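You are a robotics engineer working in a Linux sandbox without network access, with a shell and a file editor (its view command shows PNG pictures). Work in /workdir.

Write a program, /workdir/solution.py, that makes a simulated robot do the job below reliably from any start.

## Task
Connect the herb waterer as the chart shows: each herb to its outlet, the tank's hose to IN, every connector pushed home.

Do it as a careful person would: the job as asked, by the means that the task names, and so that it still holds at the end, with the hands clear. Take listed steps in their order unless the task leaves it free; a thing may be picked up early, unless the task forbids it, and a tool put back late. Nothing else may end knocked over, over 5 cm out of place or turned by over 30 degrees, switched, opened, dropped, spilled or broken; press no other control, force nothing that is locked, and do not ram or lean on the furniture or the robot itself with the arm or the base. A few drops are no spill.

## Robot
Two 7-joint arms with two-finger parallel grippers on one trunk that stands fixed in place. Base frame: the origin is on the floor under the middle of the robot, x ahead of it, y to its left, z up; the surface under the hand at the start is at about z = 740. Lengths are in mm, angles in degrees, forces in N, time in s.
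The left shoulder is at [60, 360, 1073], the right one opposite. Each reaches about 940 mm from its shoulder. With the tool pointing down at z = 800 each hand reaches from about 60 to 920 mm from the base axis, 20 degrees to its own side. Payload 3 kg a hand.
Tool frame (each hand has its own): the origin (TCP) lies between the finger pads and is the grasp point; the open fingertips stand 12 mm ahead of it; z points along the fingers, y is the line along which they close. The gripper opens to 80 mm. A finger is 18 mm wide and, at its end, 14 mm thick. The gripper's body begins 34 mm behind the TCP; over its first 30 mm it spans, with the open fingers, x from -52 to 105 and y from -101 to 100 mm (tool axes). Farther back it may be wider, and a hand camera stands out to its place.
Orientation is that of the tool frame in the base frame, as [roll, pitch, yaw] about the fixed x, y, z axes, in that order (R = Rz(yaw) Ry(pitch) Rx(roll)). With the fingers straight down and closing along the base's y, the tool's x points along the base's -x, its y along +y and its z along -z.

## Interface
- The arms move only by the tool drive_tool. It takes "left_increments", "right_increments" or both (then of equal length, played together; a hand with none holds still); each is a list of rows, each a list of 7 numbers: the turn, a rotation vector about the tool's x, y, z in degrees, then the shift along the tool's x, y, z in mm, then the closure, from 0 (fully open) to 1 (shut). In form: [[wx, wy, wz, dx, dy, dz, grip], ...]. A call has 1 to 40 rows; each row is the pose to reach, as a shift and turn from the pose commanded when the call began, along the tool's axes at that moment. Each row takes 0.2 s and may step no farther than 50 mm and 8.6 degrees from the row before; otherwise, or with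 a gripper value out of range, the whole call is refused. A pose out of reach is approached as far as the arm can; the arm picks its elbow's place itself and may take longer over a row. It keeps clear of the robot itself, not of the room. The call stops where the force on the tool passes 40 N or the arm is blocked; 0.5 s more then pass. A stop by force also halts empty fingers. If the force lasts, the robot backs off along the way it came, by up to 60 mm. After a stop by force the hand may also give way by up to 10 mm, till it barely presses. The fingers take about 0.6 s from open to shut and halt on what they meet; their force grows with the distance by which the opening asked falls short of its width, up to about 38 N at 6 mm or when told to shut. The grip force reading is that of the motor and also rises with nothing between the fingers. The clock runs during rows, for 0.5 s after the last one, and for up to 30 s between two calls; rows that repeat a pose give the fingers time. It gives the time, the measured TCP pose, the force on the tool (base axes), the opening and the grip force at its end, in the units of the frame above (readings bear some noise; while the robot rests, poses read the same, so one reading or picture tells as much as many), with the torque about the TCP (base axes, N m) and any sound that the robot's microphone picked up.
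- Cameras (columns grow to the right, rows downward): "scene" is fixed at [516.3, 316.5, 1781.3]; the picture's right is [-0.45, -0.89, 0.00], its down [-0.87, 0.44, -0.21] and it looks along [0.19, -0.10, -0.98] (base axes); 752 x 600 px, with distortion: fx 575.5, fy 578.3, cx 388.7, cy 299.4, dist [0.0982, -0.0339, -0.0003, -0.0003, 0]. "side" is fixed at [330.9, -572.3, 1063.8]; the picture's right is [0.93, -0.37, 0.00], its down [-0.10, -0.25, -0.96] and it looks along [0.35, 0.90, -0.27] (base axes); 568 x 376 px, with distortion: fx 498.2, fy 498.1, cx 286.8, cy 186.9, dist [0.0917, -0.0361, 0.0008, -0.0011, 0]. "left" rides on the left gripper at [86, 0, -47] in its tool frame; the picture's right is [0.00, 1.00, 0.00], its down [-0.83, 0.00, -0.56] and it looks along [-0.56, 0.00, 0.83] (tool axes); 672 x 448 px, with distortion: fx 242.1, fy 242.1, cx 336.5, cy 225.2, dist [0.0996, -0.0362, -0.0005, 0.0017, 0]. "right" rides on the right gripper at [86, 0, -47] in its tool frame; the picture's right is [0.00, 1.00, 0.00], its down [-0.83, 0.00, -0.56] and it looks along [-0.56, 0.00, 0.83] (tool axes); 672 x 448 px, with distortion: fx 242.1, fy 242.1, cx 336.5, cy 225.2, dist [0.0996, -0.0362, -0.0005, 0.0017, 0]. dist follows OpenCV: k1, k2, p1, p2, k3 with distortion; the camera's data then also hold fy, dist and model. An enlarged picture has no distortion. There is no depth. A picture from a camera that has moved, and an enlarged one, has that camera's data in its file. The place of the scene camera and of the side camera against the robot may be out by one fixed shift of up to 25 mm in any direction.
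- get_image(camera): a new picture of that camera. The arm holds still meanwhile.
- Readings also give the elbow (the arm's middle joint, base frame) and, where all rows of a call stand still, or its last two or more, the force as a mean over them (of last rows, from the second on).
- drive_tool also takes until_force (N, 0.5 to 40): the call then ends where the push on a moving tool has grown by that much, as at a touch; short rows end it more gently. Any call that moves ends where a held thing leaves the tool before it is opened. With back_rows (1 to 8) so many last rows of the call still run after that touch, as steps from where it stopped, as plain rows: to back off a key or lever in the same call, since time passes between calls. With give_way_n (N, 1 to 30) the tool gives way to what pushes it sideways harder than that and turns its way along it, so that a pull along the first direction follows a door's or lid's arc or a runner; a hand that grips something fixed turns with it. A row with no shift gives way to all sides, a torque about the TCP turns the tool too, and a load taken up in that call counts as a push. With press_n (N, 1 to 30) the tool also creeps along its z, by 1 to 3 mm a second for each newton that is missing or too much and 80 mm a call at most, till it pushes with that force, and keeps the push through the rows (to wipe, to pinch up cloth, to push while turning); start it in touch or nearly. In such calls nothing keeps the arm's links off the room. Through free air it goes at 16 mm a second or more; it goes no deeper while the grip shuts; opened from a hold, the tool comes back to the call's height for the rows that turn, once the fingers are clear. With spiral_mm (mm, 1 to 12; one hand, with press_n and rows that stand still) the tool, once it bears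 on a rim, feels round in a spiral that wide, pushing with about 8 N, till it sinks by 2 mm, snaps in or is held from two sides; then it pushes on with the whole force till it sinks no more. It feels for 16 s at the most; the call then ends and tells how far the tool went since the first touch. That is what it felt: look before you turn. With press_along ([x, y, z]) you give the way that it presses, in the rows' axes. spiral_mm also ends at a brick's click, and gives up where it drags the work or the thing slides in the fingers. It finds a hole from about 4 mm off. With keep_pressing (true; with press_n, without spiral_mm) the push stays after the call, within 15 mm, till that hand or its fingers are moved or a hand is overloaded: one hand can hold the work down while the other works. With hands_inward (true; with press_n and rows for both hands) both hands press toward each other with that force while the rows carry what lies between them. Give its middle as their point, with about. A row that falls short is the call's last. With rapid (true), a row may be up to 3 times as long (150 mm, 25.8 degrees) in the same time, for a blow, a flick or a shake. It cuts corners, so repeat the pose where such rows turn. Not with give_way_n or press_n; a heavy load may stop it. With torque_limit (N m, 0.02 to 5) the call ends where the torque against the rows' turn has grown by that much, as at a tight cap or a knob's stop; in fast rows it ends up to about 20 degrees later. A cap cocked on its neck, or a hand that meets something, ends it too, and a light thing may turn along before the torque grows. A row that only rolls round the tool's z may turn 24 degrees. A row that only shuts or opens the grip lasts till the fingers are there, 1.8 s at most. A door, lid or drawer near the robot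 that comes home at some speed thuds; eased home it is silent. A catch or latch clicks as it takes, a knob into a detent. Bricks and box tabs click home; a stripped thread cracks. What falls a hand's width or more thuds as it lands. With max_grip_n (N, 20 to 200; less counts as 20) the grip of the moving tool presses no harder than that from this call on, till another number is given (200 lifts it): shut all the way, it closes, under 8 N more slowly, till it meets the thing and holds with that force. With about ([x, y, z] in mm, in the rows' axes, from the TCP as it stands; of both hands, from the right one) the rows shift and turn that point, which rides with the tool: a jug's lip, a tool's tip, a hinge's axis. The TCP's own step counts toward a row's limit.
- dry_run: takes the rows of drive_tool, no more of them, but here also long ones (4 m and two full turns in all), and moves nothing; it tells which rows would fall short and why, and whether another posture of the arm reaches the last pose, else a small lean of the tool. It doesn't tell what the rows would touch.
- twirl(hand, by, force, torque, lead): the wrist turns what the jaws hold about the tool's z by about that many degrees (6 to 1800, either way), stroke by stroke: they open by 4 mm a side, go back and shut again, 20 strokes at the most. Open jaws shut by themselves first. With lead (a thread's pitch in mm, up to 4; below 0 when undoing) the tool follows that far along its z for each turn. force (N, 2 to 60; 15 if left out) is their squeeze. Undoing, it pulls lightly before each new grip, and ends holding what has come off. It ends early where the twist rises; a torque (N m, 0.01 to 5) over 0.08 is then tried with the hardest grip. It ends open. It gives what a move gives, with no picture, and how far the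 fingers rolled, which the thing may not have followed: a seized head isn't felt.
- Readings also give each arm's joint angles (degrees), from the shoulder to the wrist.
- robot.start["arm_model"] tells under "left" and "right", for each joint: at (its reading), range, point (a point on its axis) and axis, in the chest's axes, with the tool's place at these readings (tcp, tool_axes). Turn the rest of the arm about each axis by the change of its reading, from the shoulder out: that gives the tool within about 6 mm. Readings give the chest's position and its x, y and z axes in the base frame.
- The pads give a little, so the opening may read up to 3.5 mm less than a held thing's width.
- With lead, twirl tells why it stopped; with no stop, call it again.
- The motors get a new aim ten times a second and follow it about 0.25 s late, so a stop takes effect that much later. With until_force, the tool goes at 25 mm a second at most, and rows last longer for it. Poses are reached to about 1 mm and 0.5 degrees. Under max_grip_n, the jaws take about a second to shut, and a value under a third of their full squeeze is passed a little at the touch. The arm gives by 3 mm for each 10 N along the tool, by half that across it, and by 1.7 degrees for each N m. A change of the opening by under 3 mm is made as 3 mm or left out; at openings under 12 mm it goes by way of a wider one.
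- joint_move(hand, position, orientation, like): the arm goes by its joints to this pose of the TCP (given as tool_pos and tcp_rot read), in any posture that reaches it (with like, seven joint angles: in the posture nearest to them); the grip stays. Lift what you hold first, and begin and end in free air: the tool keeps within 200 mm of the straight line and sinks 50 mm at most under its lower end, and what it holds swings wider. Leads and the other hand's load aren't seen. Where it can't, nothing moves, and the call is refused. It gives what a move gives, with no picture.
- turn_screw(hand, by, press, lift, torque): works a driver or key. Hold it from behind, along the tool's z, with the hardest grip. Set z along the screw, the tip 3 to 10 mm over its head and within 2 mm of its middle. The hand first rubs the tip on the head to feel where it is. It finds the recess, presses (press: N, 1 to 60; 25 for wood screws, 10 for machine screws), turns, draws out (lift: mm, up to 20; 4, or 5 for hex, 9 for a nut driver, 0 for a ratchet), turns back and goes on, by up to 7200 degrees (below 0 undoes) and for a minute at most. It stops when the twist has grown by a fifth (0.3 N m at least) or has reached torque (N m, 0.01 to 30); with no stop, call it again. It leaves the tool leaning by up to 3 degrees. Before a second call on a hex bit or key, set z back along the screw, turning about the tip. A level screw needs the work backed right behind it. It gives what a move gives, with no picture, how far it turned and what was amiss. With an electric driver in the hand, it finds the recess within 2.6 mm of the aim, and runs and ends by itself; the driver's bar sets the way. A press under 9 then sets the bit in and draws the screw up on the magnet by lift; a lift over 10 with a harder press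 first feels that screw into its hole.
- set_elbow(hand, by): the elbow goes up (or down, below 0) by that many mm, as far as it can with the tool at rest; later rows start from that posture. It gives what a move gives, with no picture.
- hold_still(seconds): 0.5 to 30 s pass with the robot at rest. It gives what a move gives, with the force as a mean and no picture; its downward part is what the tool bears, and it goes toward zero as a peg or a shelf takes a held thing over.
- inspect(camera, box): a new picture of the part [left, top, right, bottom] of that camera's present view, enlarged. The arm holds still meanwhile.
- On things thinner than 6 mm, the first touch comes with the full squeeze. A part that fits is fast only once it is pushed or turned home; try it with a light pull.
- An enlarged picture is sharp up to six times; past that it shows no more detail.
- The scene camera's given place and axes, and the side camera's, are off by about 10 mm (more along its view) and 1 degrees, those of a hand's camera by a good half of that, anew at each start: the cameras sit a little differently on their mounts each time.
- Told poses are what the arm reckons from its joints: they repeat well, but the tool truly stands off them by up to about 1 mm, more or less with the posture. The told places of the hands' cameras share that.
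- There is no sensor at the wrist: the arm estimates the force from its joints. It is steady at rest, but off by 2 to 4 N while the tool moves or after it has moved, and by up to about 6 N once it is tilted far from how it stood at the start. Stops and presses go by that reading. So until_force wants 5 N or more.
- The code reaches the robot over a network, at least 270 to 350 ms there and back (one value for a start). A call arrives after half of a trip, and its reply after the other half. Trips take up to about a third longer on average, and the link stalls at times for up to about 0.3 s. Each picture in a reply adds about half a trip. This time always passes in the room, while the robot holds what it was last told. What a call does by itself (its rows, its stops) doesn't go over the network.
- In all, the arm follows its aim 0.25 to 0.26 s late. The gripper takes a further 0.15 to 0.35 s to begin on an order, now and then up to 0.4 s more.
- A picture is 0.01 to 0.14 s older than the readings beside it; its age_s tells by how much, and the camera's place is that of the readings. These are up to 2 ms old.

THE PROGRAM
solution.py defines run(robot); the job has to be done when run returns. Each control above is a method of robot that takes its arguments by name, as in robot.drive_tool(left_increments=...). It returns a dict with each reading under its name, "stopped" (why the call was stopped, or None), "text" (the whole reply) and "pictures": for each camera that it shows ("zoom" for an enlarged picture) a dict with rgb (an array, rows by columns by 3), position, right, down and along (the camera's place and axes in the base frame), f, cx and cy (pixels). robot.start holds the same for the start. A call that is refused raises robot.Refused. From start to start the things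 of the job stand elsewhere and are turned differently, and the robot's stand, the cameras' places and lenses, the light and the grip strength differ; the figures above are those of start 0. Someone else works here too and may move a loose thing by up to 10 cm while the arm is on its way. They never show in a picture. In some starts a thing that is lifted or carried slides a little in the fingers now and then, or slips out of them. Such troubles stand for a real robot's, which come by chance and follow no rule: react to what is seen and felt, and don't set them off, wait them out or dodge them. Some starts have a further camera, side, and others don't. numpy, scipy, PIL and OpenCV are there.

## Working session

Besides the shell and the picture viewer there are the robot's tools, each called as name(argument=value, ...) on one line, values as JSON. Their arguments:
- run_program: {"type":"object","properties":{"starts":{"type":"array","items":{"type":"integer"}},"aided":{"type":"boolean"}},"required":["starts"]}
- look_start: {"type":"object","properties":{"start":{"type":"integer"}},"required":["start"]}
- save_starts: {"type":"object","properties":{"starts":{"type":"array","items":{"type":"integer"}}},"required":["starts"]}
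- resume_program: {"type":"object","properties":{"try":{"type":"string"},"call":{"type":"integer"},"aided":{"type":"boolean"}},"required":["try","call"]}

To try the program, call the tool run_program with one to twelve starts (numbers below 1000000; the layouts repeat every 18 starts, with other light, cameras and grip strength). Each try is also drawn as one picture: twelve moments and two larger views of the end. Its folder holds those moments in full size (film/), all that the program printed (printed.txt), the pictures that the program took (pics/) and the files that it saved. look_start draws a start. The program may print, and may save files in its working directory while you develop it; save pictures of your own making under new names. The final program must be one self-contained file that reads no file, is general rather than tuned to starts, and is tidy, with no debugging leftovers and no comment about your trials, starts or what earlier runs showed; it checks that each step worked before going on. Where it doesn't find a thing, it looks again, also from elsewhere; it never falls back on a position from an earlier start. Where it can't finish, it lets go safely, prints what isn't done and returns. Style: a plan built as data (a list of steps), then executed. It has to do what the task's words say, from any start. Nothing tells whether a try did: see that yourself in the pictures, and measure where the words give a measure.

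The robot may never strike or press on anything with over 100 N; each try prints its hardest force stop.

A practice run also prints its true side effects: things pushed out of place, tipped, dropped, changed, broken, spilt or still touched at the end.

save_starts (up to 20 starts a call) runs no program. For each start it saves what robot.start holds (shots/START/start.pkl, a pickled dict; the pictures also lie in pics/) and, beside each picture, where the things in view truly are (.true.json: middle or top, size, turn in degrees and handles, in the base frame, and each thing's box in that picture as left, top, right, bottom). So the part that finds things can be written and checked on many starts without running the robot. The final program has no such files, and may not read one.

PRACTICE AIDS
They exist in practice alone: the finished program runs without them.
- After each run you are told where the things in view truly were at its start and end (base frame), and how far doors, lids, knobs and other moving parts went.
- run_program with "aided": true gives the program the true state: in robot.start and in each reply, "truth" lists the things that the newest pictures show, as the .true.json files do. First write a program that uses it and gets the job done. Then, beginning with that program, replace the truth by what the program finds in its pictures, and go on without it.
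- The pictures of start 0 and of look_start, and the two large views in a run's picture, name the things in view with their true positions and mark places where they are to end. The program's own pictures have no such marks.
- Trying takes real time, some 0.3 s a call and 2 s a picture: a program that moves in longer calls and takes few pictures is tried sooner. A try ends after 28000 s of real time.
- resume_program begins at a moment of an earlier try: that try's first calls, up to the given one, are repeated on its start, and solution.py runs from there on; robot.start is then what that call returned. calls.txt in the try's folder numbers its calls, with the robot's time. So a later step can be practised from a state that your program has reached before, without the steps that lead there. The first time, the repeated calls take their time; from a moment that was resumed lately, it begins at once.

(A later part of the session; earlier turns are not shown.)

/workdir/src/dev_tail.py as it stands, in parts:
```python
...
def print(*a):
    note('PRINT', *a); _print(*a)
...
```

```bash
cd /workdir && head -60 runs/021_start1/trace.txt | cut -c1-260
```

```text
1 t2.6 swing<park<use<find_sockets<run right [349.6, -430.3, 1080.2] [179.8, 0.1, -179.9] F[-1.3, 1.8, 0.9] o79.9 J[-14.4, -47.7, 0.5, 158.5, 0.7, 69.1, -14.4] E[-112.0, -315.0, 1347.0] None 
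2 t4.4 swing<find_sockets<run<run<<module> left [400.4, 129.9, 1050.0] [180.0, 10.2, -179.9] F[-0.7, 1.7, 0.0] o79.9 J[34.8, -26.8, 1.1, 151.4, -7.5, 47.4, 40.6] E[2.8, 398.0, 1391.8] None 
6 t8.1 swing<find_sockets<run<run<<module> left [537.2, 189.0, 909.9] [179.9, -20.1, -178.3] F[-0.9, 0.3, -0.4] o79.9 J[3.8, 16.4, 14.4, 120.4, 2.9, 62.7, 18.1] E[224.1, 328.9, 1354.0] None 
8 t10.2 swing<find_sockets<run<run<<module> left [526.6, 189.4, 890.2] [-180.0, 0.1, -178.4] F[0.7, 1.7, -0.9] o79.9 J[26.4, 8.7, -6.2, 138.1, 1.6, 33.1, 20.5] E[178.9, 311.1, 1373.0] None 
10 t13.1 swing<find_sockets<run<run<<module> left [540.7, 68.8, 869.9] [-179.9, 10.0, -143.3] F[0.0, 1.6, -0.7] o79.9 J[41.5, 19.3, -9.1, 127.3, -12.5, 30.7, 80.3] E[203.8, 249.9, 1343.9] None 
12 t15.2 swing<find_sockets<run<run<<module> left [537.3, 189.5, 880.3] [154.8, 9.2, 177.4] F[-0.2, 0.1, -1.6] o79.9 J[50.3, 14.7, -24.9, 133.3, -32.7, 40.4, 51.9] E[184.0, 265.0, 1360.0] None 
14 t18.9 swing<find_sockets<run<run<<module> left [537.4, 190.0, 879.5] [-154.6, 8.8, -174.1] F[-0.7, 0.7, 0.0] o79.9 J[-26.9, 13.8, 46.7, 143.2, 47.5, 13.5, -23.9] E[203.0, 365.1, 1366.0] None 
16 t22.3 swing<find_sockets<run<run<<module> left [567.1, 189.9, 840.0] [179.9, 20.1, -178.2] F[-0.9, 1.3, 0.9] o79.9 J[27.0, 19.7, -12.5, 139.2, -38.1, 3.1, 55.5] E[230.1, 293.0, 1342.9] None 
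18 t26.1 swing<find_sockets<run<run<<module> left [533.3, 309.6, 869.8] [179.8, 10.0, 146.8] F[0.4, 0.6, 0.4] o79.9 J[14.4, 7.6, -7.0, 147.5, 17.9, 16.7, -42.5] E[182.1, 338.9, 1375.1] None 
20 t28.1 swing<find_sockets<run<run<<module> left [540.4, 420.2, 869.7] [-179.9, 9.8, -178.0] F[0.6, 0.3, -0.7] o79.9 J[17.9, 9.2, -22.9, 146.6, 15.3, 15.6, -16.8] E[188.9, 352.0, 1372.9] None 
22 t30.2 play<glide<rise<park<use left [539.9, 420.1, 910.7] [179.9, 9.7, -178.2] F[-0.2, 1.0, -1.2] o79.9 J[19.8, 2.2, -26.5, 146.9, 4.8, 21.4, -9.2] E[152.9, 366.0, 1386.0] None left joints allow a turn about the tool's z of: [200.0, -130.0]
23 t32.6 swing<park<use<find_sockets<run left [349.9, 429.9, 1080.4] [-180.0, 0.1, 179.9] F[-0.1, 1.1, -1.5] o79.9 J[-14.5, -47.7, 0.8, 158.5, 0.7, 69.1, -14.3] E[-112.2, 314.1, 1347.1] None 
24 t35.8 swing<find_sockets<run<run<<module> right [544.5, -60.0, 909.4] [179.8, -20.0, -178.0] F[-0.3, 0.0, 1.5] o79.9 J[16.6, 25.3, 13.7, 107.1, 3.9, 65.9, 25.9] E[252.9, -282.1, 1323.9] None 
26 t37.9 swing<find_sockets<run<run<<module> right [534.6, -61.1, 890.1] [180.0, 0.2, -178.3] F[0.9, -0.1, 1.7] o79.9 J[33.4, 17.2, -1.2, 125.1, 0.3, 37.5, 30.3] E[205.1, -265.8, 1350.1] None 
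28 t40.6 swing<find_sockets<run<run<<module> right [541.7, 59.1, 869.4] [-180.0, 10.1, 146.8] F[-0.4, -0.4, 2.4] o79.9 J[51.6, 30.0, -9.6, 109.4, -8.0, 39.0, 82.7] E[212.0, -189.4, 1305.9] None 
30 t44.2 swing<find_sockets<run<run<<module> right [544.9, -61.0, 879.7] [154.5, 8.9, 177.5] F[-1.2, 3.7, -1.2] o79.9 J[0.0, 19.9, 32.7, 134.0, 38.4, 10.3, -7.1] E[232.8, -314.9, 1346.0] None 
32 t47.2 swing<find_sockets<run<run<<module> right [544.8, -59.6, 880.5] [-154.8, 9.1, -174.1] F[-1.5, 0.6, 0.7] o79.9 J[56.8, 24.3, -19.9, 117.8, -24.2, 48.4, 51.8] E[193.9, -207.0, 1328.9] None 
34 t49.5 swing<find_sockets<run<run<<module> right [575.0, -59.9, 840.0] [179.9, 20.2, -178.4] F[-0.4, 1.3, -0.2] o79.9 J[36.8, 25.8, -8.4, 127.2, -31.8, 10.9, 58.7] E[236.0, -243.0, 1322.0] None 
36 t53.0 swing<find_sockets<run<run<<module> right [548.1, -180.3, 870.0] [-179.8, 9.8, -143.3] F[0.6, 1.1, 1.6] o79.9 J[35.2, 13.2, -13.5, 139.5, 16.9, 18.8, -30.0] E[194.1, -289.2, 1362.0] None 
38 t56.1 swing<find_sockets<run<run<<module> right [557.7, -170.3, 870.2] [-179.9, 10.0, -178.4] F[-0.8, 1.6, 1.7] o79.9 J[1.9, 15.1, 17.4, 136.7, -21.7, 20.6, 36.6] E[217.9, -330.0, 1357.9] None 
40 t66.7 swing<park<use<fly<read_chart right [349.7, -429.5, 1079.6] [179.9, 0.1, 179.8] F[-0.1, 4.2, 1.2] o79.9 J[-14.4, -47.7, 0.8, 158.6, 0.7, 69.0, -14.0] E[-112.1, -313.9, 1346.9] None 
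41 t69.5 swing<fly<read_chart<run<run left [524.4, 131.2, 1080.0] [179.7, 41.8, -178.0] F[-0.8, 2.0, -0.5] o79.9 J[-3.7, -18.8, 29.1, 147.2, -40.8, 15.7, 65.5] E[29.1, 317.9, 1394.9] None 
46 t74.1 swing<fly<survey<advance<attempt left [499.9, 120.4, 1169.8] [-180.0, -8.1, -177.9] F[0.3, 0.9, -0.7] o79.9 J[31.4, -6.5, -4.2, 110.2, 3.5, 83.4, 28.8] E[101.9, 341.0, 1396.0] None 
52 t88.6 swing<park<use<fly<push_box_back left [350.1, 430.7, 1080.1] [-179.9, 0.0, 179.8] F[0.3, -2.4, 0.2] o79.9 J[-14.4, -47.6, 0.6, 158.5, 0.6, 69.1, -14.5] E[-112.2, 314.8, 1347.0] None 
53 t92.0 swing<fly<push_box_back<advance<attempt right [631.1, -85.6, 909.9] [179.9, 40.0, -178.0] F[-0.7, 1.8, -2.1] o79.9 J[74.3, 33.8, -40.0, 126.7, 46.9, -7.0, -4.9] E[173.1, -155.0, 1299.7] None 
54 t93.8 play<glide<move<fly<push_box_back right [632.1, -88.1, 811.9] [-179.9, 40.0, -177.7] F[-0.9, 1.8, 0.7] o0.0 J[53.6, 42.7, -18.2, 122.6, 41.3, -19.8, -2.0] E[241.9, -155.9, 1251.7] None right joints allow a turn about the tool's z of: [160.0, -330.0]
55 t95.7 play<glide<move<push_box_back<advance right [651.8, -86.0, 781.3] [-179.9, 39.9, -177.7] F[-0.3, 2.3, 0.4] o0.0 J[50.2, 48.5, -16.3, 116.8, 39.3, -20.1, -0.7] E[263.1, -153.1, 1223.1] None right joints allow a turn about the tool's z of: [160.0, -330.
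56 t99.2 play<glide<push_box_back<advance<attempt right [665.4, -85.0, 782.3] [-179.8, 39.8, -177.8] F[-3.7, -0.2, -0.1] o0.0 J[50.6, 49.7, -17.8, 114.2, 39.6, -17.9, -0.8] E[264.8, -150.1, 1217.0] stopped in row 14 (right hand): the force on the tool changed 
57 t100.8 play<glide<move<push_box_back<advance right [645.8, -85.5, 781.6] [-179.8, 39.8, -177.8] F[0.3, 0.5, -0.1] o0.0 J[50.9, 48.1, -16.4, 117.8, 39.7, -20.4, -0.4] E[259.9, -151.0, 1225.0] None right joints allow a turn about the tool's z of: [160.0, -330
58 t102.8 play<glide<rise<fly<survey right [645.4, -85.7, 909.6] [-179.9, 39.8, -177.8] F[-1.5, 1.5, -0.2] o0.0 J[72.5, 35.1, -39.8, 124.5, 44.9, -5.6, -3.7] E[181.0, -153.0, 1294.9] None right joints allow a turn about the tool's z of: [150.0, -310.0]
59 t106.0 swing<fly<survey<advance<attempt right [500.1, 120.1, 1169.7] [179.9, -8.0, -177.6] F[-0.6, 2.7, 0.8] o0.0 J[44.1, 21.9, 2.2, 73.2, 4.8, 90.7, 43.6] E[197.0, -223.0, 1334.9] None 
65 t121.4 swing<park<use<fly<push_box_back right [350.0, -430.2, 1079.7] [179.6, 0.1, -179.9] F[0.6, 1.4, 2.3] o0.0 J[-14.4, -47.6, 0.5, 158.5, 0.8, 69.1, -14.5] E[-112.1, -314.9, 1347.0] None 
66 t124.6 swing<fly<push_box_back<advance<attempt left [613.3, 383.9, 909.8] [179.9, 40.0, -178.0] F[-0.8, 0.5, 0.1] o79.9 J[-4.8, 15.4, 2.4, 147.8, 0.8, -23.2, -1.4] E[223.0, 369.9, 1356.0] None 
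67 t126.5 play<glide<move<fly<push_box_back left [613.8, 382.8, 835.1] [-180.0, 39.8, -178.0] F[-2.2, 1.7, 0.6] o0.0 J[-4.3, 29.1, 2.0, 144.0, 0.9, -32.8, -1.8] E[285.1, 374.0, 1309.0] None left hand out of reach, approached as far as the arm can: row 3 (row 3
68 t127.6 play<glide<move<fly<push_box_back left [613.8, 382.8, 829.8] [-179.6, 39.4, -177.7] F[-1.0, 1.0, 0.0] o0.0 J[-4.8, 29.9, 2.3, 143.6, 0.4, -32.8, -1.4] E[289.1, 376.0, 1305.9] None left hand out of reach, approached as far as the arm can: row 2 (row 2
69 t129.4 play<set_opening<let_go<attempt<execute left [613.8, 382.9, 829.9] [-179.6, 39.4, -177.7] F[-1.2, 0.6, -0.1] o21.8 J[-4.8, 29.9, 2.3, 143.6, 0.4, -32.8, -1.4] E[289.1, 376.0, 1305.9] None left joints allow a turn about the tool's z of: [220.0, -140.0
70 t131.1 play<glide<let_go<attempt<execute left [613.8, 383.0, 858.8] [-179.6, 39.4, -177.7] F[-1.0, 0.7, -1.1] o21.8 J[-4.9, 24.5, 2.5, 145.4, 0.3, -29.2, -1.2] E[265.0, 374.1, 1326.0] None left joints allow a turn about the tool's z of: [250.0, -160.0]
71 t132.7 play<glide<rise<fly<survey left [613.8, 382.7, 910.4] [-179.6, 39.4, -177.7] F[-0.8, 0.1, -0.4] o21.8 J[-5.3, 15.1, 2.8, 147.6, 0.0, -22.1, -0.7] E[221.9, 371.0, 1357.0] None left joints allow a turn about the tool's z of: [270.0, -180.0]
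72 t136.1 swing<fly<survey<advance<attempt left [499.7, 120.7, 1170.5] [179.8, -7.8, -177.7] F[0.2, 1.5, -1.2] o21.8 J[30.8, -6.7, -3.5, 110.3, 3.3, 83.2, 29.1] E[101.1, 341.0, 1396.0] None 
78 t150.5 swing<fly<push_box_back<advance<attempt left [631.5, 84.1, 909.5] [179.7, 40.1, -177.9] F[-2.2, -1.0, -0.8] o21.8 J[79.5, 36.1, -48.3, 129.0, 23.4, -4.9, 22.7] E[161.9, 145.0, 1296.0] None 
79 t152.3 play<glide<move<fly<push_box_back left [632.1, 83.7, 812.1] [-179.8, 39.8, -177.9] F[-0.4, -0.2, 0.0] o0.0 J[65.8, 46.0, -33.2, 124.6, 23.1, -14.7, 25.4] E[214.0, 128.1, 1243.1] None left joints allow a turn about the tool's z of: [350.0, -160.0]
80 t154.1 play<glide<move<push_box_back<advance left [651.6, 85.3, 781.8] [-179.8, 39.8, -177.9] F[-1.1, 0.6, 1.0] o0.0 J[60.9, 51.1, -30.0, 119.2, 22.0, -15.5, 26.1] E[237.9, 126.0, 1216.0] None left joints allow a turn about the tool's z of: [350.0, -160.0]
81 t157.8 play<glide<push_box_back<advance<attempt left [665.7, 84.8, 782.5] [-180.0, 40.1, -178.2] F[-3.6, 1.5, -0.1] o0.0 J[59.7, 52.3, -30.1, 116.6, 21.5, -14.6, 25.8] E[244.1, 127.0, 1210.2] stopped in row 15 (left hand): the force on the tool changed by a
82 t159.4 play<glide<move<push_box_back<advance left [646.1, 84.6, 782.3] [-180.0, 40.1, -177.7] F[-0.4, 0.3, -0.3] o0.0 J[62.5, 51.2, -30.8, 120.1, 23.1, -15.9, 26.4] E[232.1, 122.1, 1216.2] None left joints allow a turn about the tool's z of: [350.0, -160.0]
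83 t161.4 play<glide<rise<fly<survey left [645.5, 84.2, 909.5] [-180.0, 40.1, -177.7] F[-1.1, 1.3, -0.6] o0.0 J[76.6, 36.7, -46.6, 126.6, 23.4, -4.3, 21.9] E[173.0, 146.1, 1292.9] None left joints allow a turn about the tool's z of: [310.0, -140.0]
84 t164.5 swing<fly<survey<advance<attempt left [499.6, 119.9, 1169.9] [180.0, -7.6, -177.9] F[1.1, -0.2, -1.8] o0.0 J[32.7, -6.8, -5.3, 110.6, 3.2, 82.8, 29.1] E[101.0, 342.9, 1396.9] None 
90 t178.3 swing<fly<rake<make_ready<advance left [628.7, 77.1, 910.0] [180.0, 22.1, -178.0] F[0.4, -1.0, -0.3] o0.0 J[34.0, 21.5, -7.8, 121.6, -24.2, 19.2, 50.8] E[225.0, 262.1, 1337.0] None 
91 t180.1 play<glide<move<fly<rake left [628.5, 77.0, 793.5] [180.0, 22.1, -178.0] F[-0.2, 1.1, 0.7] o0.0 J[37.7, 37.1, -13.0, 118.3, -27.8, 7.0, 57.7] E[272.9, 218.9, 1277.0] None left joints allow a turn about the tool's z of: [290.0, -130.0]
92 t182.6 play<glide<rake<make_ready<advance left [628.3, 76.9, 759.9] [180.0, 22.1, -177.5] F[0.5, 0.9, 0.2] o0.0 J[39.1, 42.2, -14.5, 116.3, -27.5, 4.1, 59.5] E[283.9, 204.8, 1253.9] None left joints allow a turn about the tool's z of: [300.0, -130.0]
93 t185.4 play<glide<rake<make_ready<advance left [551.2, 74.4, 760.3] [180.0, 22.1, -177.5] F[0.4, 0.5, -0.9] o0.0 J[53.6, 37.9, -24.6, 129.5, -28.2, -2.7, 66.9] E[237.9, 177.0, 1276.0] None left joints allow a turn about the tool's z of: [310.0, -130.0]
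94 t187.4 play<glide<move<rake<make_ready left [554.1, 74.5, 810.1] [180.0, 22.1, -177.5] F[-0.4, 0.7, -0.8] o0.0 J[52.2, 29.5, -23.4, 131.8, -28.4, 3.0, 64.0] E[222.1, 205.1, 1311.0] None left joints allow a turn about the tool's z of: [300.0, -130.0]
95 t189.2 play<glide<rise<fly<survey left [555.1, 74.5, 910.2] [180.0, 22.1, -177.5] F[-1.1, 0.3, -1.5] o0.0 J[47.6, 13.7, -18.1, 133.9, -28.3, 16.2, 59.2] E[181.1, 266.0, 1361.0] None left joints allow a turn about the tool's z of: [280.0, -120.0]
96 t191.8 swing<fly<survey<advance<attempt left [499.6, 120.4, 1170.1] [179.9, -7.9, -177.9] F[0.9, 1.3, -0.9] o0.0 J[31.9, -6.6, -4.5, 110.3, 3.3, 83.2, 28.9] E[102.1, 341.8, 1395.9] None 
102 t206.6 swing<park<use<fly<take left [350.1, 430.2, 1079.9] [179.9, 0.2, -179.9] F[-0.9, -0.2, -0.2] o0.0 J[-14.4, -47.7, 0.7, 158.6, 0.5, 68.9, -13.9] E[-113.2, 315.0, 1347.0] None 
103 t209.6 swing<fly<take<plug<advance right [538.8, 70.1, 909.7] [179.8, 28.1, -79.0] F[0.6, 1.1, -1.8] o0.0 J[14.3, 26.5, 25.7, 114.9, 27.7, 31.5, -87.2] E[251.9, -274.1, 1322.0] None 
104 t211.2 play<glide<move<fly<take right [539.2, 69.8, 855.4] [-179.6, 27.9, -78.7] F[-0.4, 2.2, 1.5] o21.8 J[14.6, 33.1, 25.9, 114.6, 27.5, 25.4, -89.9] E[278.0, -266.0, 1296.9] None right joints allow a turn about the tool's z of: [230.0, -170.0]
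106 t213.3 play<glide<move<take<plug right [539.0, 69.2, 800.9] [179.6, 28.0, -79.0] F[1.4, 2.5, 0.5] o21.8 J[14.8, 40.4, 25.8, 112.5, 26.9, 21.4, -92.1] E[303.9, -259.2, 1265.0] None right joints allow a turn about the tool's z of: [230.0, -170.0]
108 t215.7 play<glide<move<settle<take right [537.3, 69.6, 778.5] [-179.8, 27.8, -78.7] F[2.3, 2.3, 1.9] o21.8 J[15.0, 43.4, 25.9, 112.0, 26.7, 18.6, -93.2] E[312.1, -255.0, 1251.8] None right joints allow a turn about the tool's z of: [230.0, -170.0]
109 t217.6 play<glide<take<plug<advance right [537.0, 69.9, 761.1] [179.9, 28.3, -78.3] F[1.5, 1.8, 2.2] o21.8 J[14.6, 46.2, 26.3, 110.7, 26.4, 17.9, -94.5] E[321.1, -253.9, 1239.0] None right joints allow a turn about the tool's z of: [230.0, -170.0]
110 t219.3 play<set_opening<take<plug<advance right [537.0, 69.8, 761.2] [179.9, 28.3, -78.3] F[1.6, 2.0, 2.2] o14.1 J[14.6, 46.1, 26.2, 110.7, 26.4, 17.9, -94.5] E[321.1, -253.9, 1239.0] None right joints allow a turn about the tool's z of: [230.0, -170.0]
```

```bash
cd /workdir && cat > tj.py <<'EOF'
import sys,re
# tj.py run first last : short trace
run=sys.argv[1]; R=[tuple(map(int,a.split('-'))) for a in sys.argv[2:]]
for l in open(f'runs/{run}/trace.txt'):
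    m=re.match(r'(\d+) t(\S+) (\S+) (left|right) (\[.*?\]) (\[.*?\]) F(\[.*?\]) o(\S+) J(\[.*?\]) E(\[.*?\]) (.*)',l)
    if not m: continue
    n=int(m[1])
    if any(a<=n<=b for a,b in R):
        f=lambda s:' '.join(f'{x:4.0f}' for x in eval(s))
        names=[x for x in m[3].split('<') if x not in('play','glide')]
        rest=m[11]; t=''
        if not rest.startswith('None'): t='STOP '+rest[:45]
        if 'out of reach' in rest: t+=' OOR '+re.search(r'\(row.*?degrees',rest)[0][:80] if re.search(r'\(row.*?degrees',rest) else ' OOR'
        if 'heard' in rest: t+=' '+rest[rest.index('heard'):][:20]
        print(n,m[2],'<'.join(names[:2])[:18].ljust(18),m[4][0],f(m[5]),'|',f(m[6]),'|',f(m[7]),'| o',m[8],'| J',f(m[9]),t)
EOF
python tj.py 021_start1 173-192; echo; python tj.py 021_start2 161-179 360-381
```

```text
173 350.8 swing<park         r  350 -430 1080 |  180    0  180 |    1    1    0 | o 22.2 | J  -14  -48    1  158    1   69  -14 
174 353.9 swing<fly          l  467   15  910 |  180   28   73 |   -0    2   -2 | o 21.8 | J    5   12   31  134   40   33 -105 
175 355.5 move<fly           l  467   18  855 | -180   28   73 |    1    1   -0 | o 21.8 | J    3   21   33  134   40   25 -108 
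177 357.6 move<take          l  466   16  800 |  180   28   73 |    1    1    0 | o 21.8 | J    4   30   33  132   39   18 -112 
179 360.0 move<settle        l  468   16  779 | -180   28   75 |   -0    2    1 | o 21.8 | J    4   34   33  131   40   15 -112 
180 361.8 take<plug          l  468   16  762 | -180   28   75 |    0    2    0 | o 21.8 | J    4   37   33  130   39   13 -113 
181 363.6 set_opening<take   l  468   16  762 | -180   28   75 |   -0    1   -0 | o 14.1 | J    4   37   33  130   39   13 -113 
182 365.6 move<carry         l  469   16  820 | -180   28   75 |    0    1    0 | o 14.1 | J    3   27   34  133   39   19 -109 
183 371.2 move<carry         l  621  168  823 | -180   31  180 |   -1    1   -1 | o 14.1 | J   40   38  -15  103  155  -13 -126 
185 373.6 move<sight         l  618  233  822 |  180   30 -180 |    0    0    0 | o 14.1 | J   35   34  -13  112  141   -9 -117 
188 377.2 move<plug          l  645  199  793 | -180   31  179 |   -1    0    0 | o 14.1 | J   36   42  -12  103  139   -9 -113 
189 378.6 move<settle        l  647  200  793 | -180   31  180 |   -1    0   -0 | o 14.1 | J   35   43  -12  103  139  -10 -112 
190 380.0 settle<plug        l  647  200  793 | -180   31  179 |   -0    0   -1 | o 14.1 | J   35   42  -11  103  138  -10 -113 
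191 387.7 shift<push         l  667  200  793 | -180   30  180 |   -4    0    0 | o 13.7 | J   27   45   -3   97  134  -14 -113 STOP stopped in row 35 (left hand): the force on t heard: snap stopped 
192 389.3 set_opening<releas l  667  198  794 |  180   31  179 |   -4   -3    0 | o 21.5 | J   30   45   -6   98  135  -13 -112 

161 341.9 swing<fly          l  424  492  910 | -180   28  -93 |    2    0   -0 | o 21.8 | J  -48  -13   34  161  -44   28  112 
162 344.0 move<fly           l  425  493  855 |  180   28  -94 |    1   -2    1 | o 21.8 | J -106  -14   91  160  -48   17  118 
164 346.2 move<take          l  424  493  800 |  180   28  -94 |    2    1   -2 | o 21.8 | J -125  -30  116  159  -31    3  112 
166 348.8 move<settle        l  424  491  779 | -180   28  -93 |   -0   -0   -1 | o 21.8 | J -129  -34  122  159  -21   -1  106 
167 350.3 settle<take        l  424  491  778 | -180   28  -93 |    0    0   -0 | o 21.8 | J -129  -34  123  159  -21   -1  107 
168 352.2 take<plug          l  424  492  760 | -180   28  -93 |    0    2   -1 | o 21.8 | J -132  -38  128  158  -14   -4  103 
169 354.1 set_opening<take   l  424  492  760 | -180   28  -93 |    0    2   -1 | o 13.9 | J -132  -38  128  158  -14   -4  103 
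170 356.1 move<carry         l  424  491  819 |  180   28  -94 |    2    0   -2 | o 13.9 | J -115  -30  111  162   -8    5   93 
171 360.8 move<carry         l  599  371  823 | -180   28 -175 |   -0   -1   -1 | o 13.9 | J -150  -33  138  136  -61  -23   67 
173 363.4 move<sight         l  601  305  823 |  180   28 -176 |    2    1   -0 | o 13.9 | J -143  -32  140  136  -56  -17   70 
176 367.1 move<plug          l  627  340  792 |  180   27 -176 |    2    1   -1 | o 13.9 | J -156  -37  148  128  -60  -18   70 
177 368.6 move<settle        l  629  340  793 | -180   26 -175 |    1    3   -1 | o 13.9 | J -158  -36  150  128  -61  -16   70 
178 370.0 settle<plug        l  628  340  791 | -180   26 -175 |    1    2   -1 | o 13.9 | J -157  -37  150  128  -61  -17   70 
179 379.0 shift<push         l  654  339  792 | -180   26 -176 |    1   -3   -2 | o 13.9 | J -148  -48  137  112  -91  -26  108 STOP stopped in row 40 (left hand): the force on t heard: snap stopped 
360 755.8 swing<fly          l  461  381  909 |  180   28 -113 |   -1   -1    0 | o 22.0 | J  -37  -11   40  159  -46   28  110 
361 758.1 move<fly           l  460  381  855 | -180   28 -112 |    1   -0   -2 | o 22.0 | J  -95  -14   96  158  -50   16  118 
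363 760.2 move<take          l  460  381  800 |  180   28 -113 |    1   -0   -0 | o 22.0 | J -111  -30  118  157  -31    2  109 
365 762.7 move<settle        l  460  379  778 |  180   28 -113 |    0    1    0 | o 22.0 | J -115  -35  124  157  -22   -2  105 
366 764.8 take<plug          l  461  379  761 |  180   28 -113 |    1   -1    1 | o 22.0 | J -117  -38  129  156  -13   -4   99 
367 766.6 set_opening<take   l  461  379  761 |  180   28 -112 |    1   -0    1 | o 13.9 | J -117  -38  129  156  -13   -4  100 
368 768.7 move<carry         l  460  379  819 | -180   28 -112 |    2   -0   -2 | o 13.9 | J -102  -29  112  160  -14    4   96 
369 772.5 move<carry         l  601  401  823 |  180   28 -172 |    1   -1   -2 | o 13.9 | J -155  -33  139  134  -66  -22   72 
371 775.1 move<sight         l  598  464  822 |  180   28 -172 |    1   -2   -1 | o 13.9 | J -161  -37  137  129  -74  -27   74 
374 778.9 move<plug          l  625  434  793 |  180   27 -171 |    0    0   -0 | o 13.9 | J -156  -45  136  123  -74  -28   84 
375 780.3 move<settle        l  628  434  792 | -180   27 -171 |   -1   -1   -0 | o 13.9 | J -158  -44  137  121  -77  -27   87 
376 781.8 settle<plug        l  627  435  792 | -180   27 -170 |    2    0   -3 | o 13.9 | J -156  -45  136  122  -73  -28   84 
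377 790.6 shift<push         l  657  444  792 |  180   27 -171 |  -18    4    2 | o 13.9 | J -161  -48  139  110  -90  -27  101  heard: snap
378 792.9 set_opening<releas l  657  444  792 |  180   27 -172 |    0   -0   -2 | o 21.8 | J -161  -48  138  110  -90  -27  101 
379 794.8 move<release       l  659  440  816 |  180   27 -171 |   -1    2   -5 | o 21.8 | J -158  -46  136  110  -94  -28  106 
380 796.5 move<release       l  654  443  818 |  180   27 -171 |    1    2   -2 | o 21.8 | J -158  -46  135  111  -95  -29  107 
381 798.0 move<gap_at        l  642  441  845 |  180   24 -172 |    2    2   -2 | o 21.8 | J -155  -44  131  109 -106  -32  118  OOR (row 3: joint 6, 7 at its end (1 is at the shoulder); short by 20.0 mm and 6.0 d
```

```bash
cd /workdir && python tj.py 021_start4 339-352 393-420 484-503; python tj.py 021_start2 533-543 | cut -c1-190
```

```text
339 727.7 move<carry         l  590  410  817 | -180   29 -168 |   -1   -0    2 | o 14.1 | J   18   28  -28  143  -28  -20   36 
341 730.4 move<sight         l  593  346  817 |  180   29 -169 |    1    0    1 | o 14.1 | J   31   29  -31  144  -18  -18   37 
344 734.3 move<plug          l  617  380  787 | -180   31 -168 |    0   -0    2 | o 14.1 | J   24   38  -30  137  -24  -24   41 
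345 735.8 move<settle        l  621  380  787 |  180   31 -168 |    1   -0    1 | o 14.1 | J   25   38  -30  137  -23  -23   41 
346 737.3 settle<plug        l  621  381  787 |  180   31 -168 |    1   -0    1 | o 14.1 | J   25   38  -30  137  -23  -23   41 
347 746.2 shift<push         l  649  392  786 |  179   30 -168 |  -15    4   -1 | o 14.3 | J   18   39  -25  131  -26  -18   41 
348 748.5 set_opening<releas l  649  392  786 |  179   30 -169 |    0   -0    0 | o 22.3 | J   18   38  -25  131  -26  -18   41 
349 750.4 move<release       l  650  388  812 |  180   31 -168 |    1   -0    0 | o 22.3 | J   19   34  -26  133  -26  -17   40 
350 752.1 move<release       l  646  391  812 |  180   30 -168 |    1   -2    1 | o 22.3 | J   18   34  -25  133  -27  -16   40 
351 754.3 move<gap_at        l  597  376  876 |  180   10 -168 |    1    0    1 | o 22.3 | J  -16   14   13  137  -14   20   21 
393 838.0 move<settle        l  508  381  774 | -180   28  -84 |   -0    0    3 | o 22.0 | J   81   62  -62  138   55   36   72 
394 840.1 take<plug          l  508  381  755 |  179   28  -85 |   -0   -0    2 | o 22.0 | J   78   64  -59  136   56   35   72 
395 842.0 set_opening<take   l  508  381  755 |  179   28  -85 |   -0   -1    2 | o 14.1 | J   78   64  -59  136   56   35   72 
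396 844.3 move<carry         l  508  381  820 |  179   28  -85 |   -0   -1    1 | o 14.1 | J   86   60  -69  140   50   41   72 
397 849.2 move<carry         l  606  367  817 | -180   28 -179 |    0   -1    1 | o 14.3 | J    2   27   -3  142   -4  -18    5 
399 851.9 move<sight         l  605  430  816 | -180   28 -179 |    1   -1    2 | o 14.3 | J  -14   27    3  141  -15  -17    4 
402 855.8 move<plug          l  628  397  794 |  180   30 -180 |   -8    2   17 | o 14.3 | J   -5   33   -1  137   -9  -20    4 
403 857.5 move<plug          l  629  397  790 |  180   30 -179 |  -16    2   23 | o 14.3 | J   -5   34   -1  136   -9  -20    4 
404 859.1 move<settle        l  631  397  787 | -180   29 -179 |  -25    3   27 | o 14.3 | J   -6   34   -0  135   -9  -19    4 
405 860.6 settle<plug        l  633  396  787 | -180   29 -179 |  -25    2   26 | o 14.3 | J   -6   34   -0  135   -9  -19    4 
406 862.2 shift<push         l  633  397  790 | -180   29 -179 |   -4   -1    8 | o 14.3 | J   -6   34   -0  135   -9  -19    4 STOP stopped in row 4 (left hand): the force on th
407 865.8 shift<plug         l  644  398  795 |  180   29 -180 |   -0    0    1 | o 14.3 | J   -6   34   -0  134   -9  -16    4 STOP stopped in row 3 (left hand): it sank and bea
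408 874.0 shift<push         l  656  400  790 |  180   28 -179 |   -1   -0    1 | o 14.3 | J   -6   35    0  131   -9  -14    4 STOP stopped in row 37 (left hand): the force on t
409 875.9 set_opening<releas l  656  400  790 |  180   28 -179 |    0    0    0 | o 22.3 | J   -6   35    0  131   -9  -14    4 
410 878.0 move<release       l  652  400  815 |  180   28 -179 |    0   -0   -1 | o 22.3 | J   -7   31    1  133  -10  -12    4 
411 880.1 move<gap_at        l  610  398  876 | -180   10 -179 |    1   -1    1 | o 22.3 | J  -16   16   11  134   -6   20    1 
413 882.8 move<seat          l  642  398  815 |  180   31 -179 |   -0    0    1 | o 22.3 | J   -6   31   -1  136  -10  -17    5 
414 885.2 seat<advance       l  641  398  786 |  180   31 -179 |    0   -1    2 | o 22.3 | J   -5   36   -1  134  -10  -20    5 
415 886.9 set_opening<seat   l  641  398  786 | -180   31 -179 |   -0   -1    2 | o 0.0 | J   -5   36   -1  134  -10  -21    5 
416 888.4 seat<advance       l  641  397  786 |  180   28 -180 |    0   -1    2 | o 0.0 | J   -5   35   -1  133  -10  -16    5 
417 897.3 shift<push         l  665  397  789 |  180   27 -180 |  -19   -2   11 | o 0.0 | J   -6   36    0  129  -10  -12    5 
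418 900.1 set_opening<releas l  665  397  789 |  180   27 -180 |    0   -1    2 | o 22.0 | J   -6   36    0  129  -10  -12    5 
419 902.1 move<release       l  666  397  812 |  180   28 -180 |   -1    0    2 | o 22.0 | J   -6   32    0  130  -10  -11    5 
420 903.8 move<release       l  660  397  813 |  180   27 -180 |    0   -0    2 | o 22.0 | J   -6   32    1  131  -10  -10    5 
484 1030.6 set_opening<take   l  533  450  762 |  180   28  -83 |    0   -0    2 | o 13.9 | J   63   58  -56  134   47   28   70 
485 1032.7 move<carry         l  533  451  819 |  180   28  -83 |    0    0    0 | o 13.9 | J   70   54  -65  137   42   33   71 
486 1037.6 move<carry         l  621  433  821 | -180   24  180 |   -1   -0    1 | o 13.9 | J  -18   27    7  137  -16   -7    4 
488 1040.3 move<sight         l  621  370  818 | -180   24  180 |    1    0    1 | o 13.9 | J   -3   26   -0  138  -12   -8    8 
491 1044.2 move<plug          l  647  400  793 |  180   24 -180 |    1    0    3 | o 13.9 | J   -7   33    1  131  -13   -9    7 
492 1045.7 move<settle        l  649  400  792 |  180   24 -180 |    1    0    2 | o 13.9 | J   -8   33    2  131  -13   -8    6 
493 1050.9 shift<push         l  657  400  790 |  180   23 -180 |   -3    0    2 | o 13.9 | J   -8   34    2  129  -13   -6    6 STOP stopped in row 22 (left hand): the force on t
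494 1052.6 set_opening<releas l  658  400  792 | -180   24 -180 |    1   -1    1 | o 21.8 | J   -9   34    3  129  -13   -6    6 
495 1054.5 move<release       l  653  400  817 | -180   24 -180 |    0   -0    1 | o 21.8 | J  -11   30    4  131  -13   -4    6 
496 1056.4 move<gap_at        l  622  400  875 |  180   10 -180 |    1   -0    0 | o 21.8 | J  -18   18   13  132   -8   21    2 
498 1059.1 move<seat          l  652  400  816 | -180   31 -180 |    1    0    2 | o 21.8 | J   -7   32    0  134  -13  -16    7 
499 1061.5 seat<advance       l  652  401  786 |  180   31 -180 |    2    0    2 | o 21.8 | J   -5   36   -2  132  -12  -20    6 
500 1063.2 set_opening<seat   l  652  401  786 |  180   31  180 |    1   -2    2 | o 14.3 | J   -5   36   -2  132  -12  -20    6 
501 1064.7 seat<advance       l  652  401  788 | -180   28  180 |    1   -4    2 | o 14.3 | J   -7   36    0  131  -13  -15    7 
502 1069.2 shift<push         l  654  401  786 | -180   28  180 |    2   -4    1 | o 14.3 | J   -7   36    0  131  -13  -14    7 STOP stopped in row 18 (left hand): the force on t
503 1070.9 set_opening<releas l  654  402  786 | -180   28 -180 |    0    0    2 | o 22.3 | J   -8   36    0  130  -13  -15    7 
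533 1098.2 swing<fly          l  636  458  910 | -180   22 -179 |    2   -0   -0 | o 25.7 | J    7   15  -14  133   31   11  -35 
534 1100.0 move<fly           l  637  459  792 |  180   22 -180 |    2    0    4 | o 0.0 | J  -10   33    6  127   45   -2  -50 
535 1101.6 rake<make_ready    l  637  459  791 | -180   22 -180 |    1    2    3 | o 0.0 | J  -11   33    8  127   45   -3  -51 STOP stopped in row 3 (left hand): the force on th
536 1104.6 rake<make_ready    l  551  458  791 |  180   22 -180 |    3   -1   -0 | o 0.0 | J  -34   29   29  143   43  -15  -54 
537 1106.7 move<rake          l  554  458  841 |  180   22 -180 |    4   -0   -1 | o 0.0 | J  -23   18   18  145   45   -5  -52 
538 1108.4 rise<fly           l  554  458  909 |  180   22 -180 |    2   -1   -3 | o 0.0 | J   -6    5   -2  149   27    5  -34 
539 1111.2 swing<fly          l  504  181 1169 |  180   -8 -179 |    2    1   -1 | o 0.0 | J   26  -10   -4  114    2   83   22 
```

View /workdir/runs/021_start4/film.png

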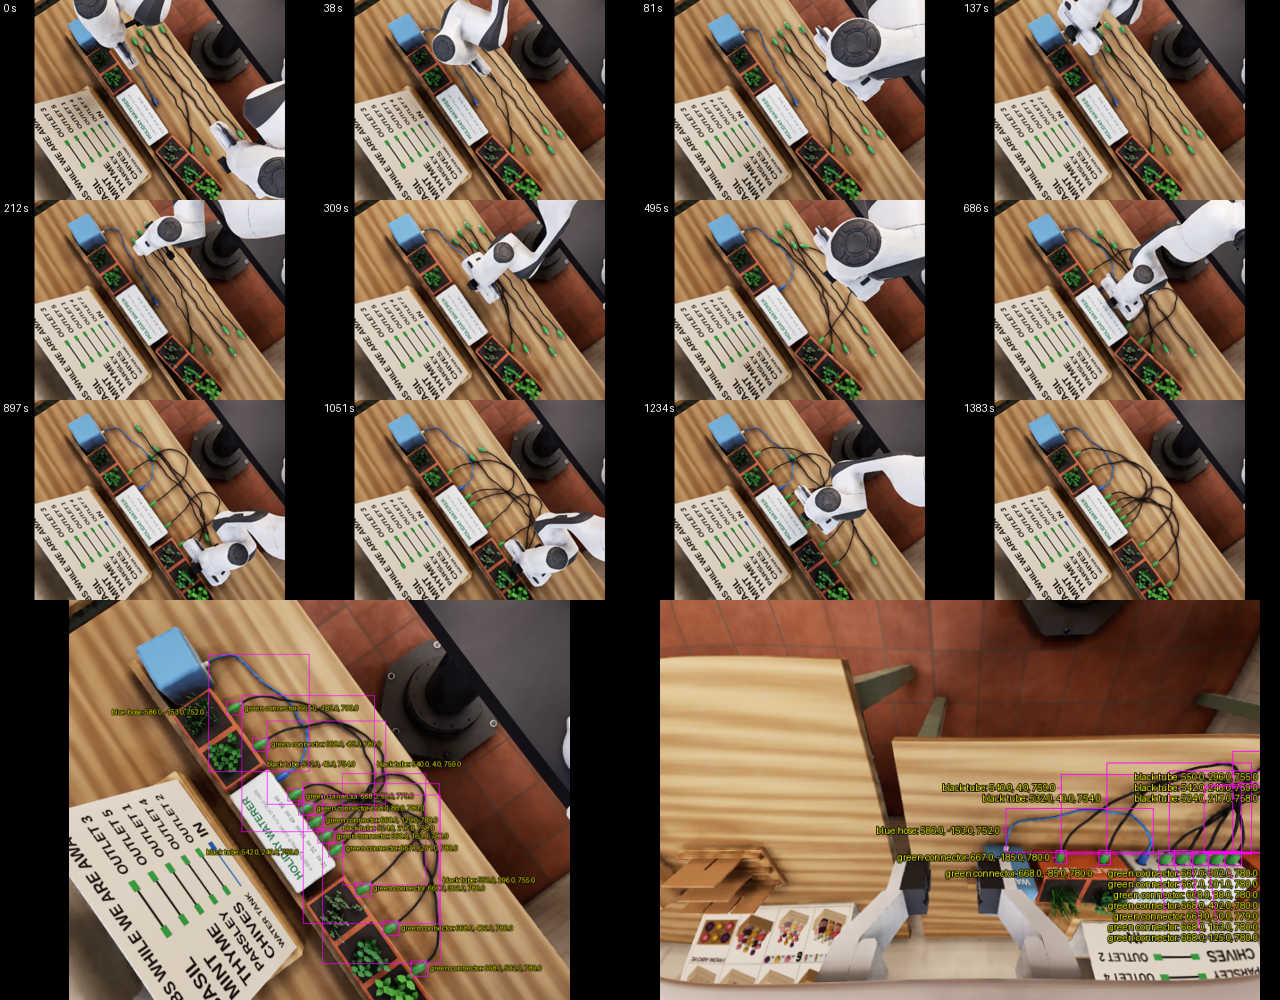

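```bash
cd /workdir && python - <<'EOF'
import re,collections
for run in ('021_start1',):
    T=collections.Counter();N=collections.Counter();last=0
    for l in open(f'runs/{run}/trace.txt'):
        m=re.match(r'(\d+) t(\S+) (\S+) ',l)
        if not m: continue
        names=[x for x in m[3].split('<') if x not in('play','glide','move')]
        k='<'.join(names[:2]); t=float(m[2]); T[k]+=t-last; N[k]+=1; last=t
    for k,v in T.most_common(28): print(f'{k:32s}{v:6.0f}{N[k]:4d}{v/N[k]:6.1f}')
EOF
head -c 1500 runs/021_start1/calls.txt; sed -n '120,135p' runs/021_start1/calls.txt | cut -c1-150; nproc; ls tmp | head -50
```

```text
swing<fly                          293  49   6.0
swing<park                         150  14  10.7
shift<push                         102  16   6.3
carry<sight                         76  22   3.4
gap_at<seat                         56  28   2.0
settle<take                         51  26   2.0
swing<find_sockets                  49  17   2.9
take<plug                           44  22   2.0
plug<advance                        39  11   3.6
push_box_back<advance               36  15   2.4
seat<advance                        34  15   2.2
settle<plug                         29  21   1.4
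set_opening<release                 29  16   1.8
sight<plug                          27  11   2.4
set_opening<take                    27  15   1.8
rise<fly                            25  14   1.8
fly<take                            24  15   1.6
release<plug                        22  12   1.8
relay<move_aside                    17   8   2.1
rake<make_ready                     15   6   2.5
fly<push_box_back                   15   9   1.6
set_opening<let_go                  14   8   1.7
take<relay                          14   7   2.0
let_go<relay                        10   4   2.6
set_opening<seat                     9   5   1.8
release<seat                         9   5   1.8
let_go<attempt                       6   4   1.6
fly<rake                             4   2   1.9
1 2.6 s joint_move
2 4.4 s joint_move
3 4.7 s inspect
4 5.2 s inspect
5 5.6 s inspect
6 8.1 s joint_move
7 8.4 s get_image
8 10.2 s joint_move
9 10.5 s get_image
10 13.1 s joint_move
11 13.4 s get_image
12 15.2 s joint_move
13 15.5 s get_image
14 18.9 s joint_move
15 19.2 s get_image
16 22.3 s joint_move
17 22.6 s get_image
18 26.1 s joint_move
19 26.4 s get_image
20 28.1 s joint_move
21 28.4 s get_image
22 30.2 s drive_tool
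23 32.6 s joint_move
24 35.8 s joint_move
25 36.1 s get_image
26 37.9 s joint_move
27 38.2 s get_image
28 40.6 s joint_move
29 40.9 s get_image
30 44.2 s joint_move
31 44.5 s get_image
32 47.2 s joint_move
33 47.5 s get_image
34 49.5 s joint_move
35 49.8 s get_image
36 53.0 s joint_move
37 53.3 s get_image
38 56.1 s joint_move
39 56.4 s get_image
40 66.7 s joint_move
41 69.5 s joint_move
42 69.8 s inspect
43 70.3 s inspect
44 70.7 s inspect
45 71.2 s inspect
46 74.1 s joint_move
47 74.3 s get_image
48 74.8 s inspect
49 75.2 s inspect
50 75.7 s inspect
51 76.2 s inspect
52 88.6 s joint_move
53 92.0 s joint_move
54 93.8 s drive_tool
55 95.7 s drive_tool
56 99.2 s drive_tool
57 100.8 s drive_tool
58 102.8 s drive_tool
59 106.0 s joint_move
60 106.4 s get_image
61 106.8 s inspect
62 107.2 s inspect
63 107.8 s inspect
64 108.2 s inspect
65 121.4 s joint_move
66 124.6 s joint_move
67 126.5 s drive_tool
68 127.6 s drive_tool
69 129.4 s drive_tool
70 131.1 s drive_tool
71 132.7 s drive_tool
72 136.1 s joint_move
73 136.4 s get_image
74 136.9 s inspect
75 137.3 s 120 241.5 s drive_tool
121 243.1 s drive_tool
122 244.9 s drive_tool
123 246.9 s drive_tool
124 247.2 s inspect
125 249.8 s joint_move
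126 250.2 s get_image
127 250.6 s inspect
128 251.0 s inspect
129 251.5 s inspect
130 251.9 s inspect
131 264.7 s joint_move
132 267.5 s joint_move
133 269.1 s drive_tool
134 269.4 s inspect
135 271.1 s drive_tool
2
a.png
b.png
scene0.png
scene1.png
scene2.png
side.png
```

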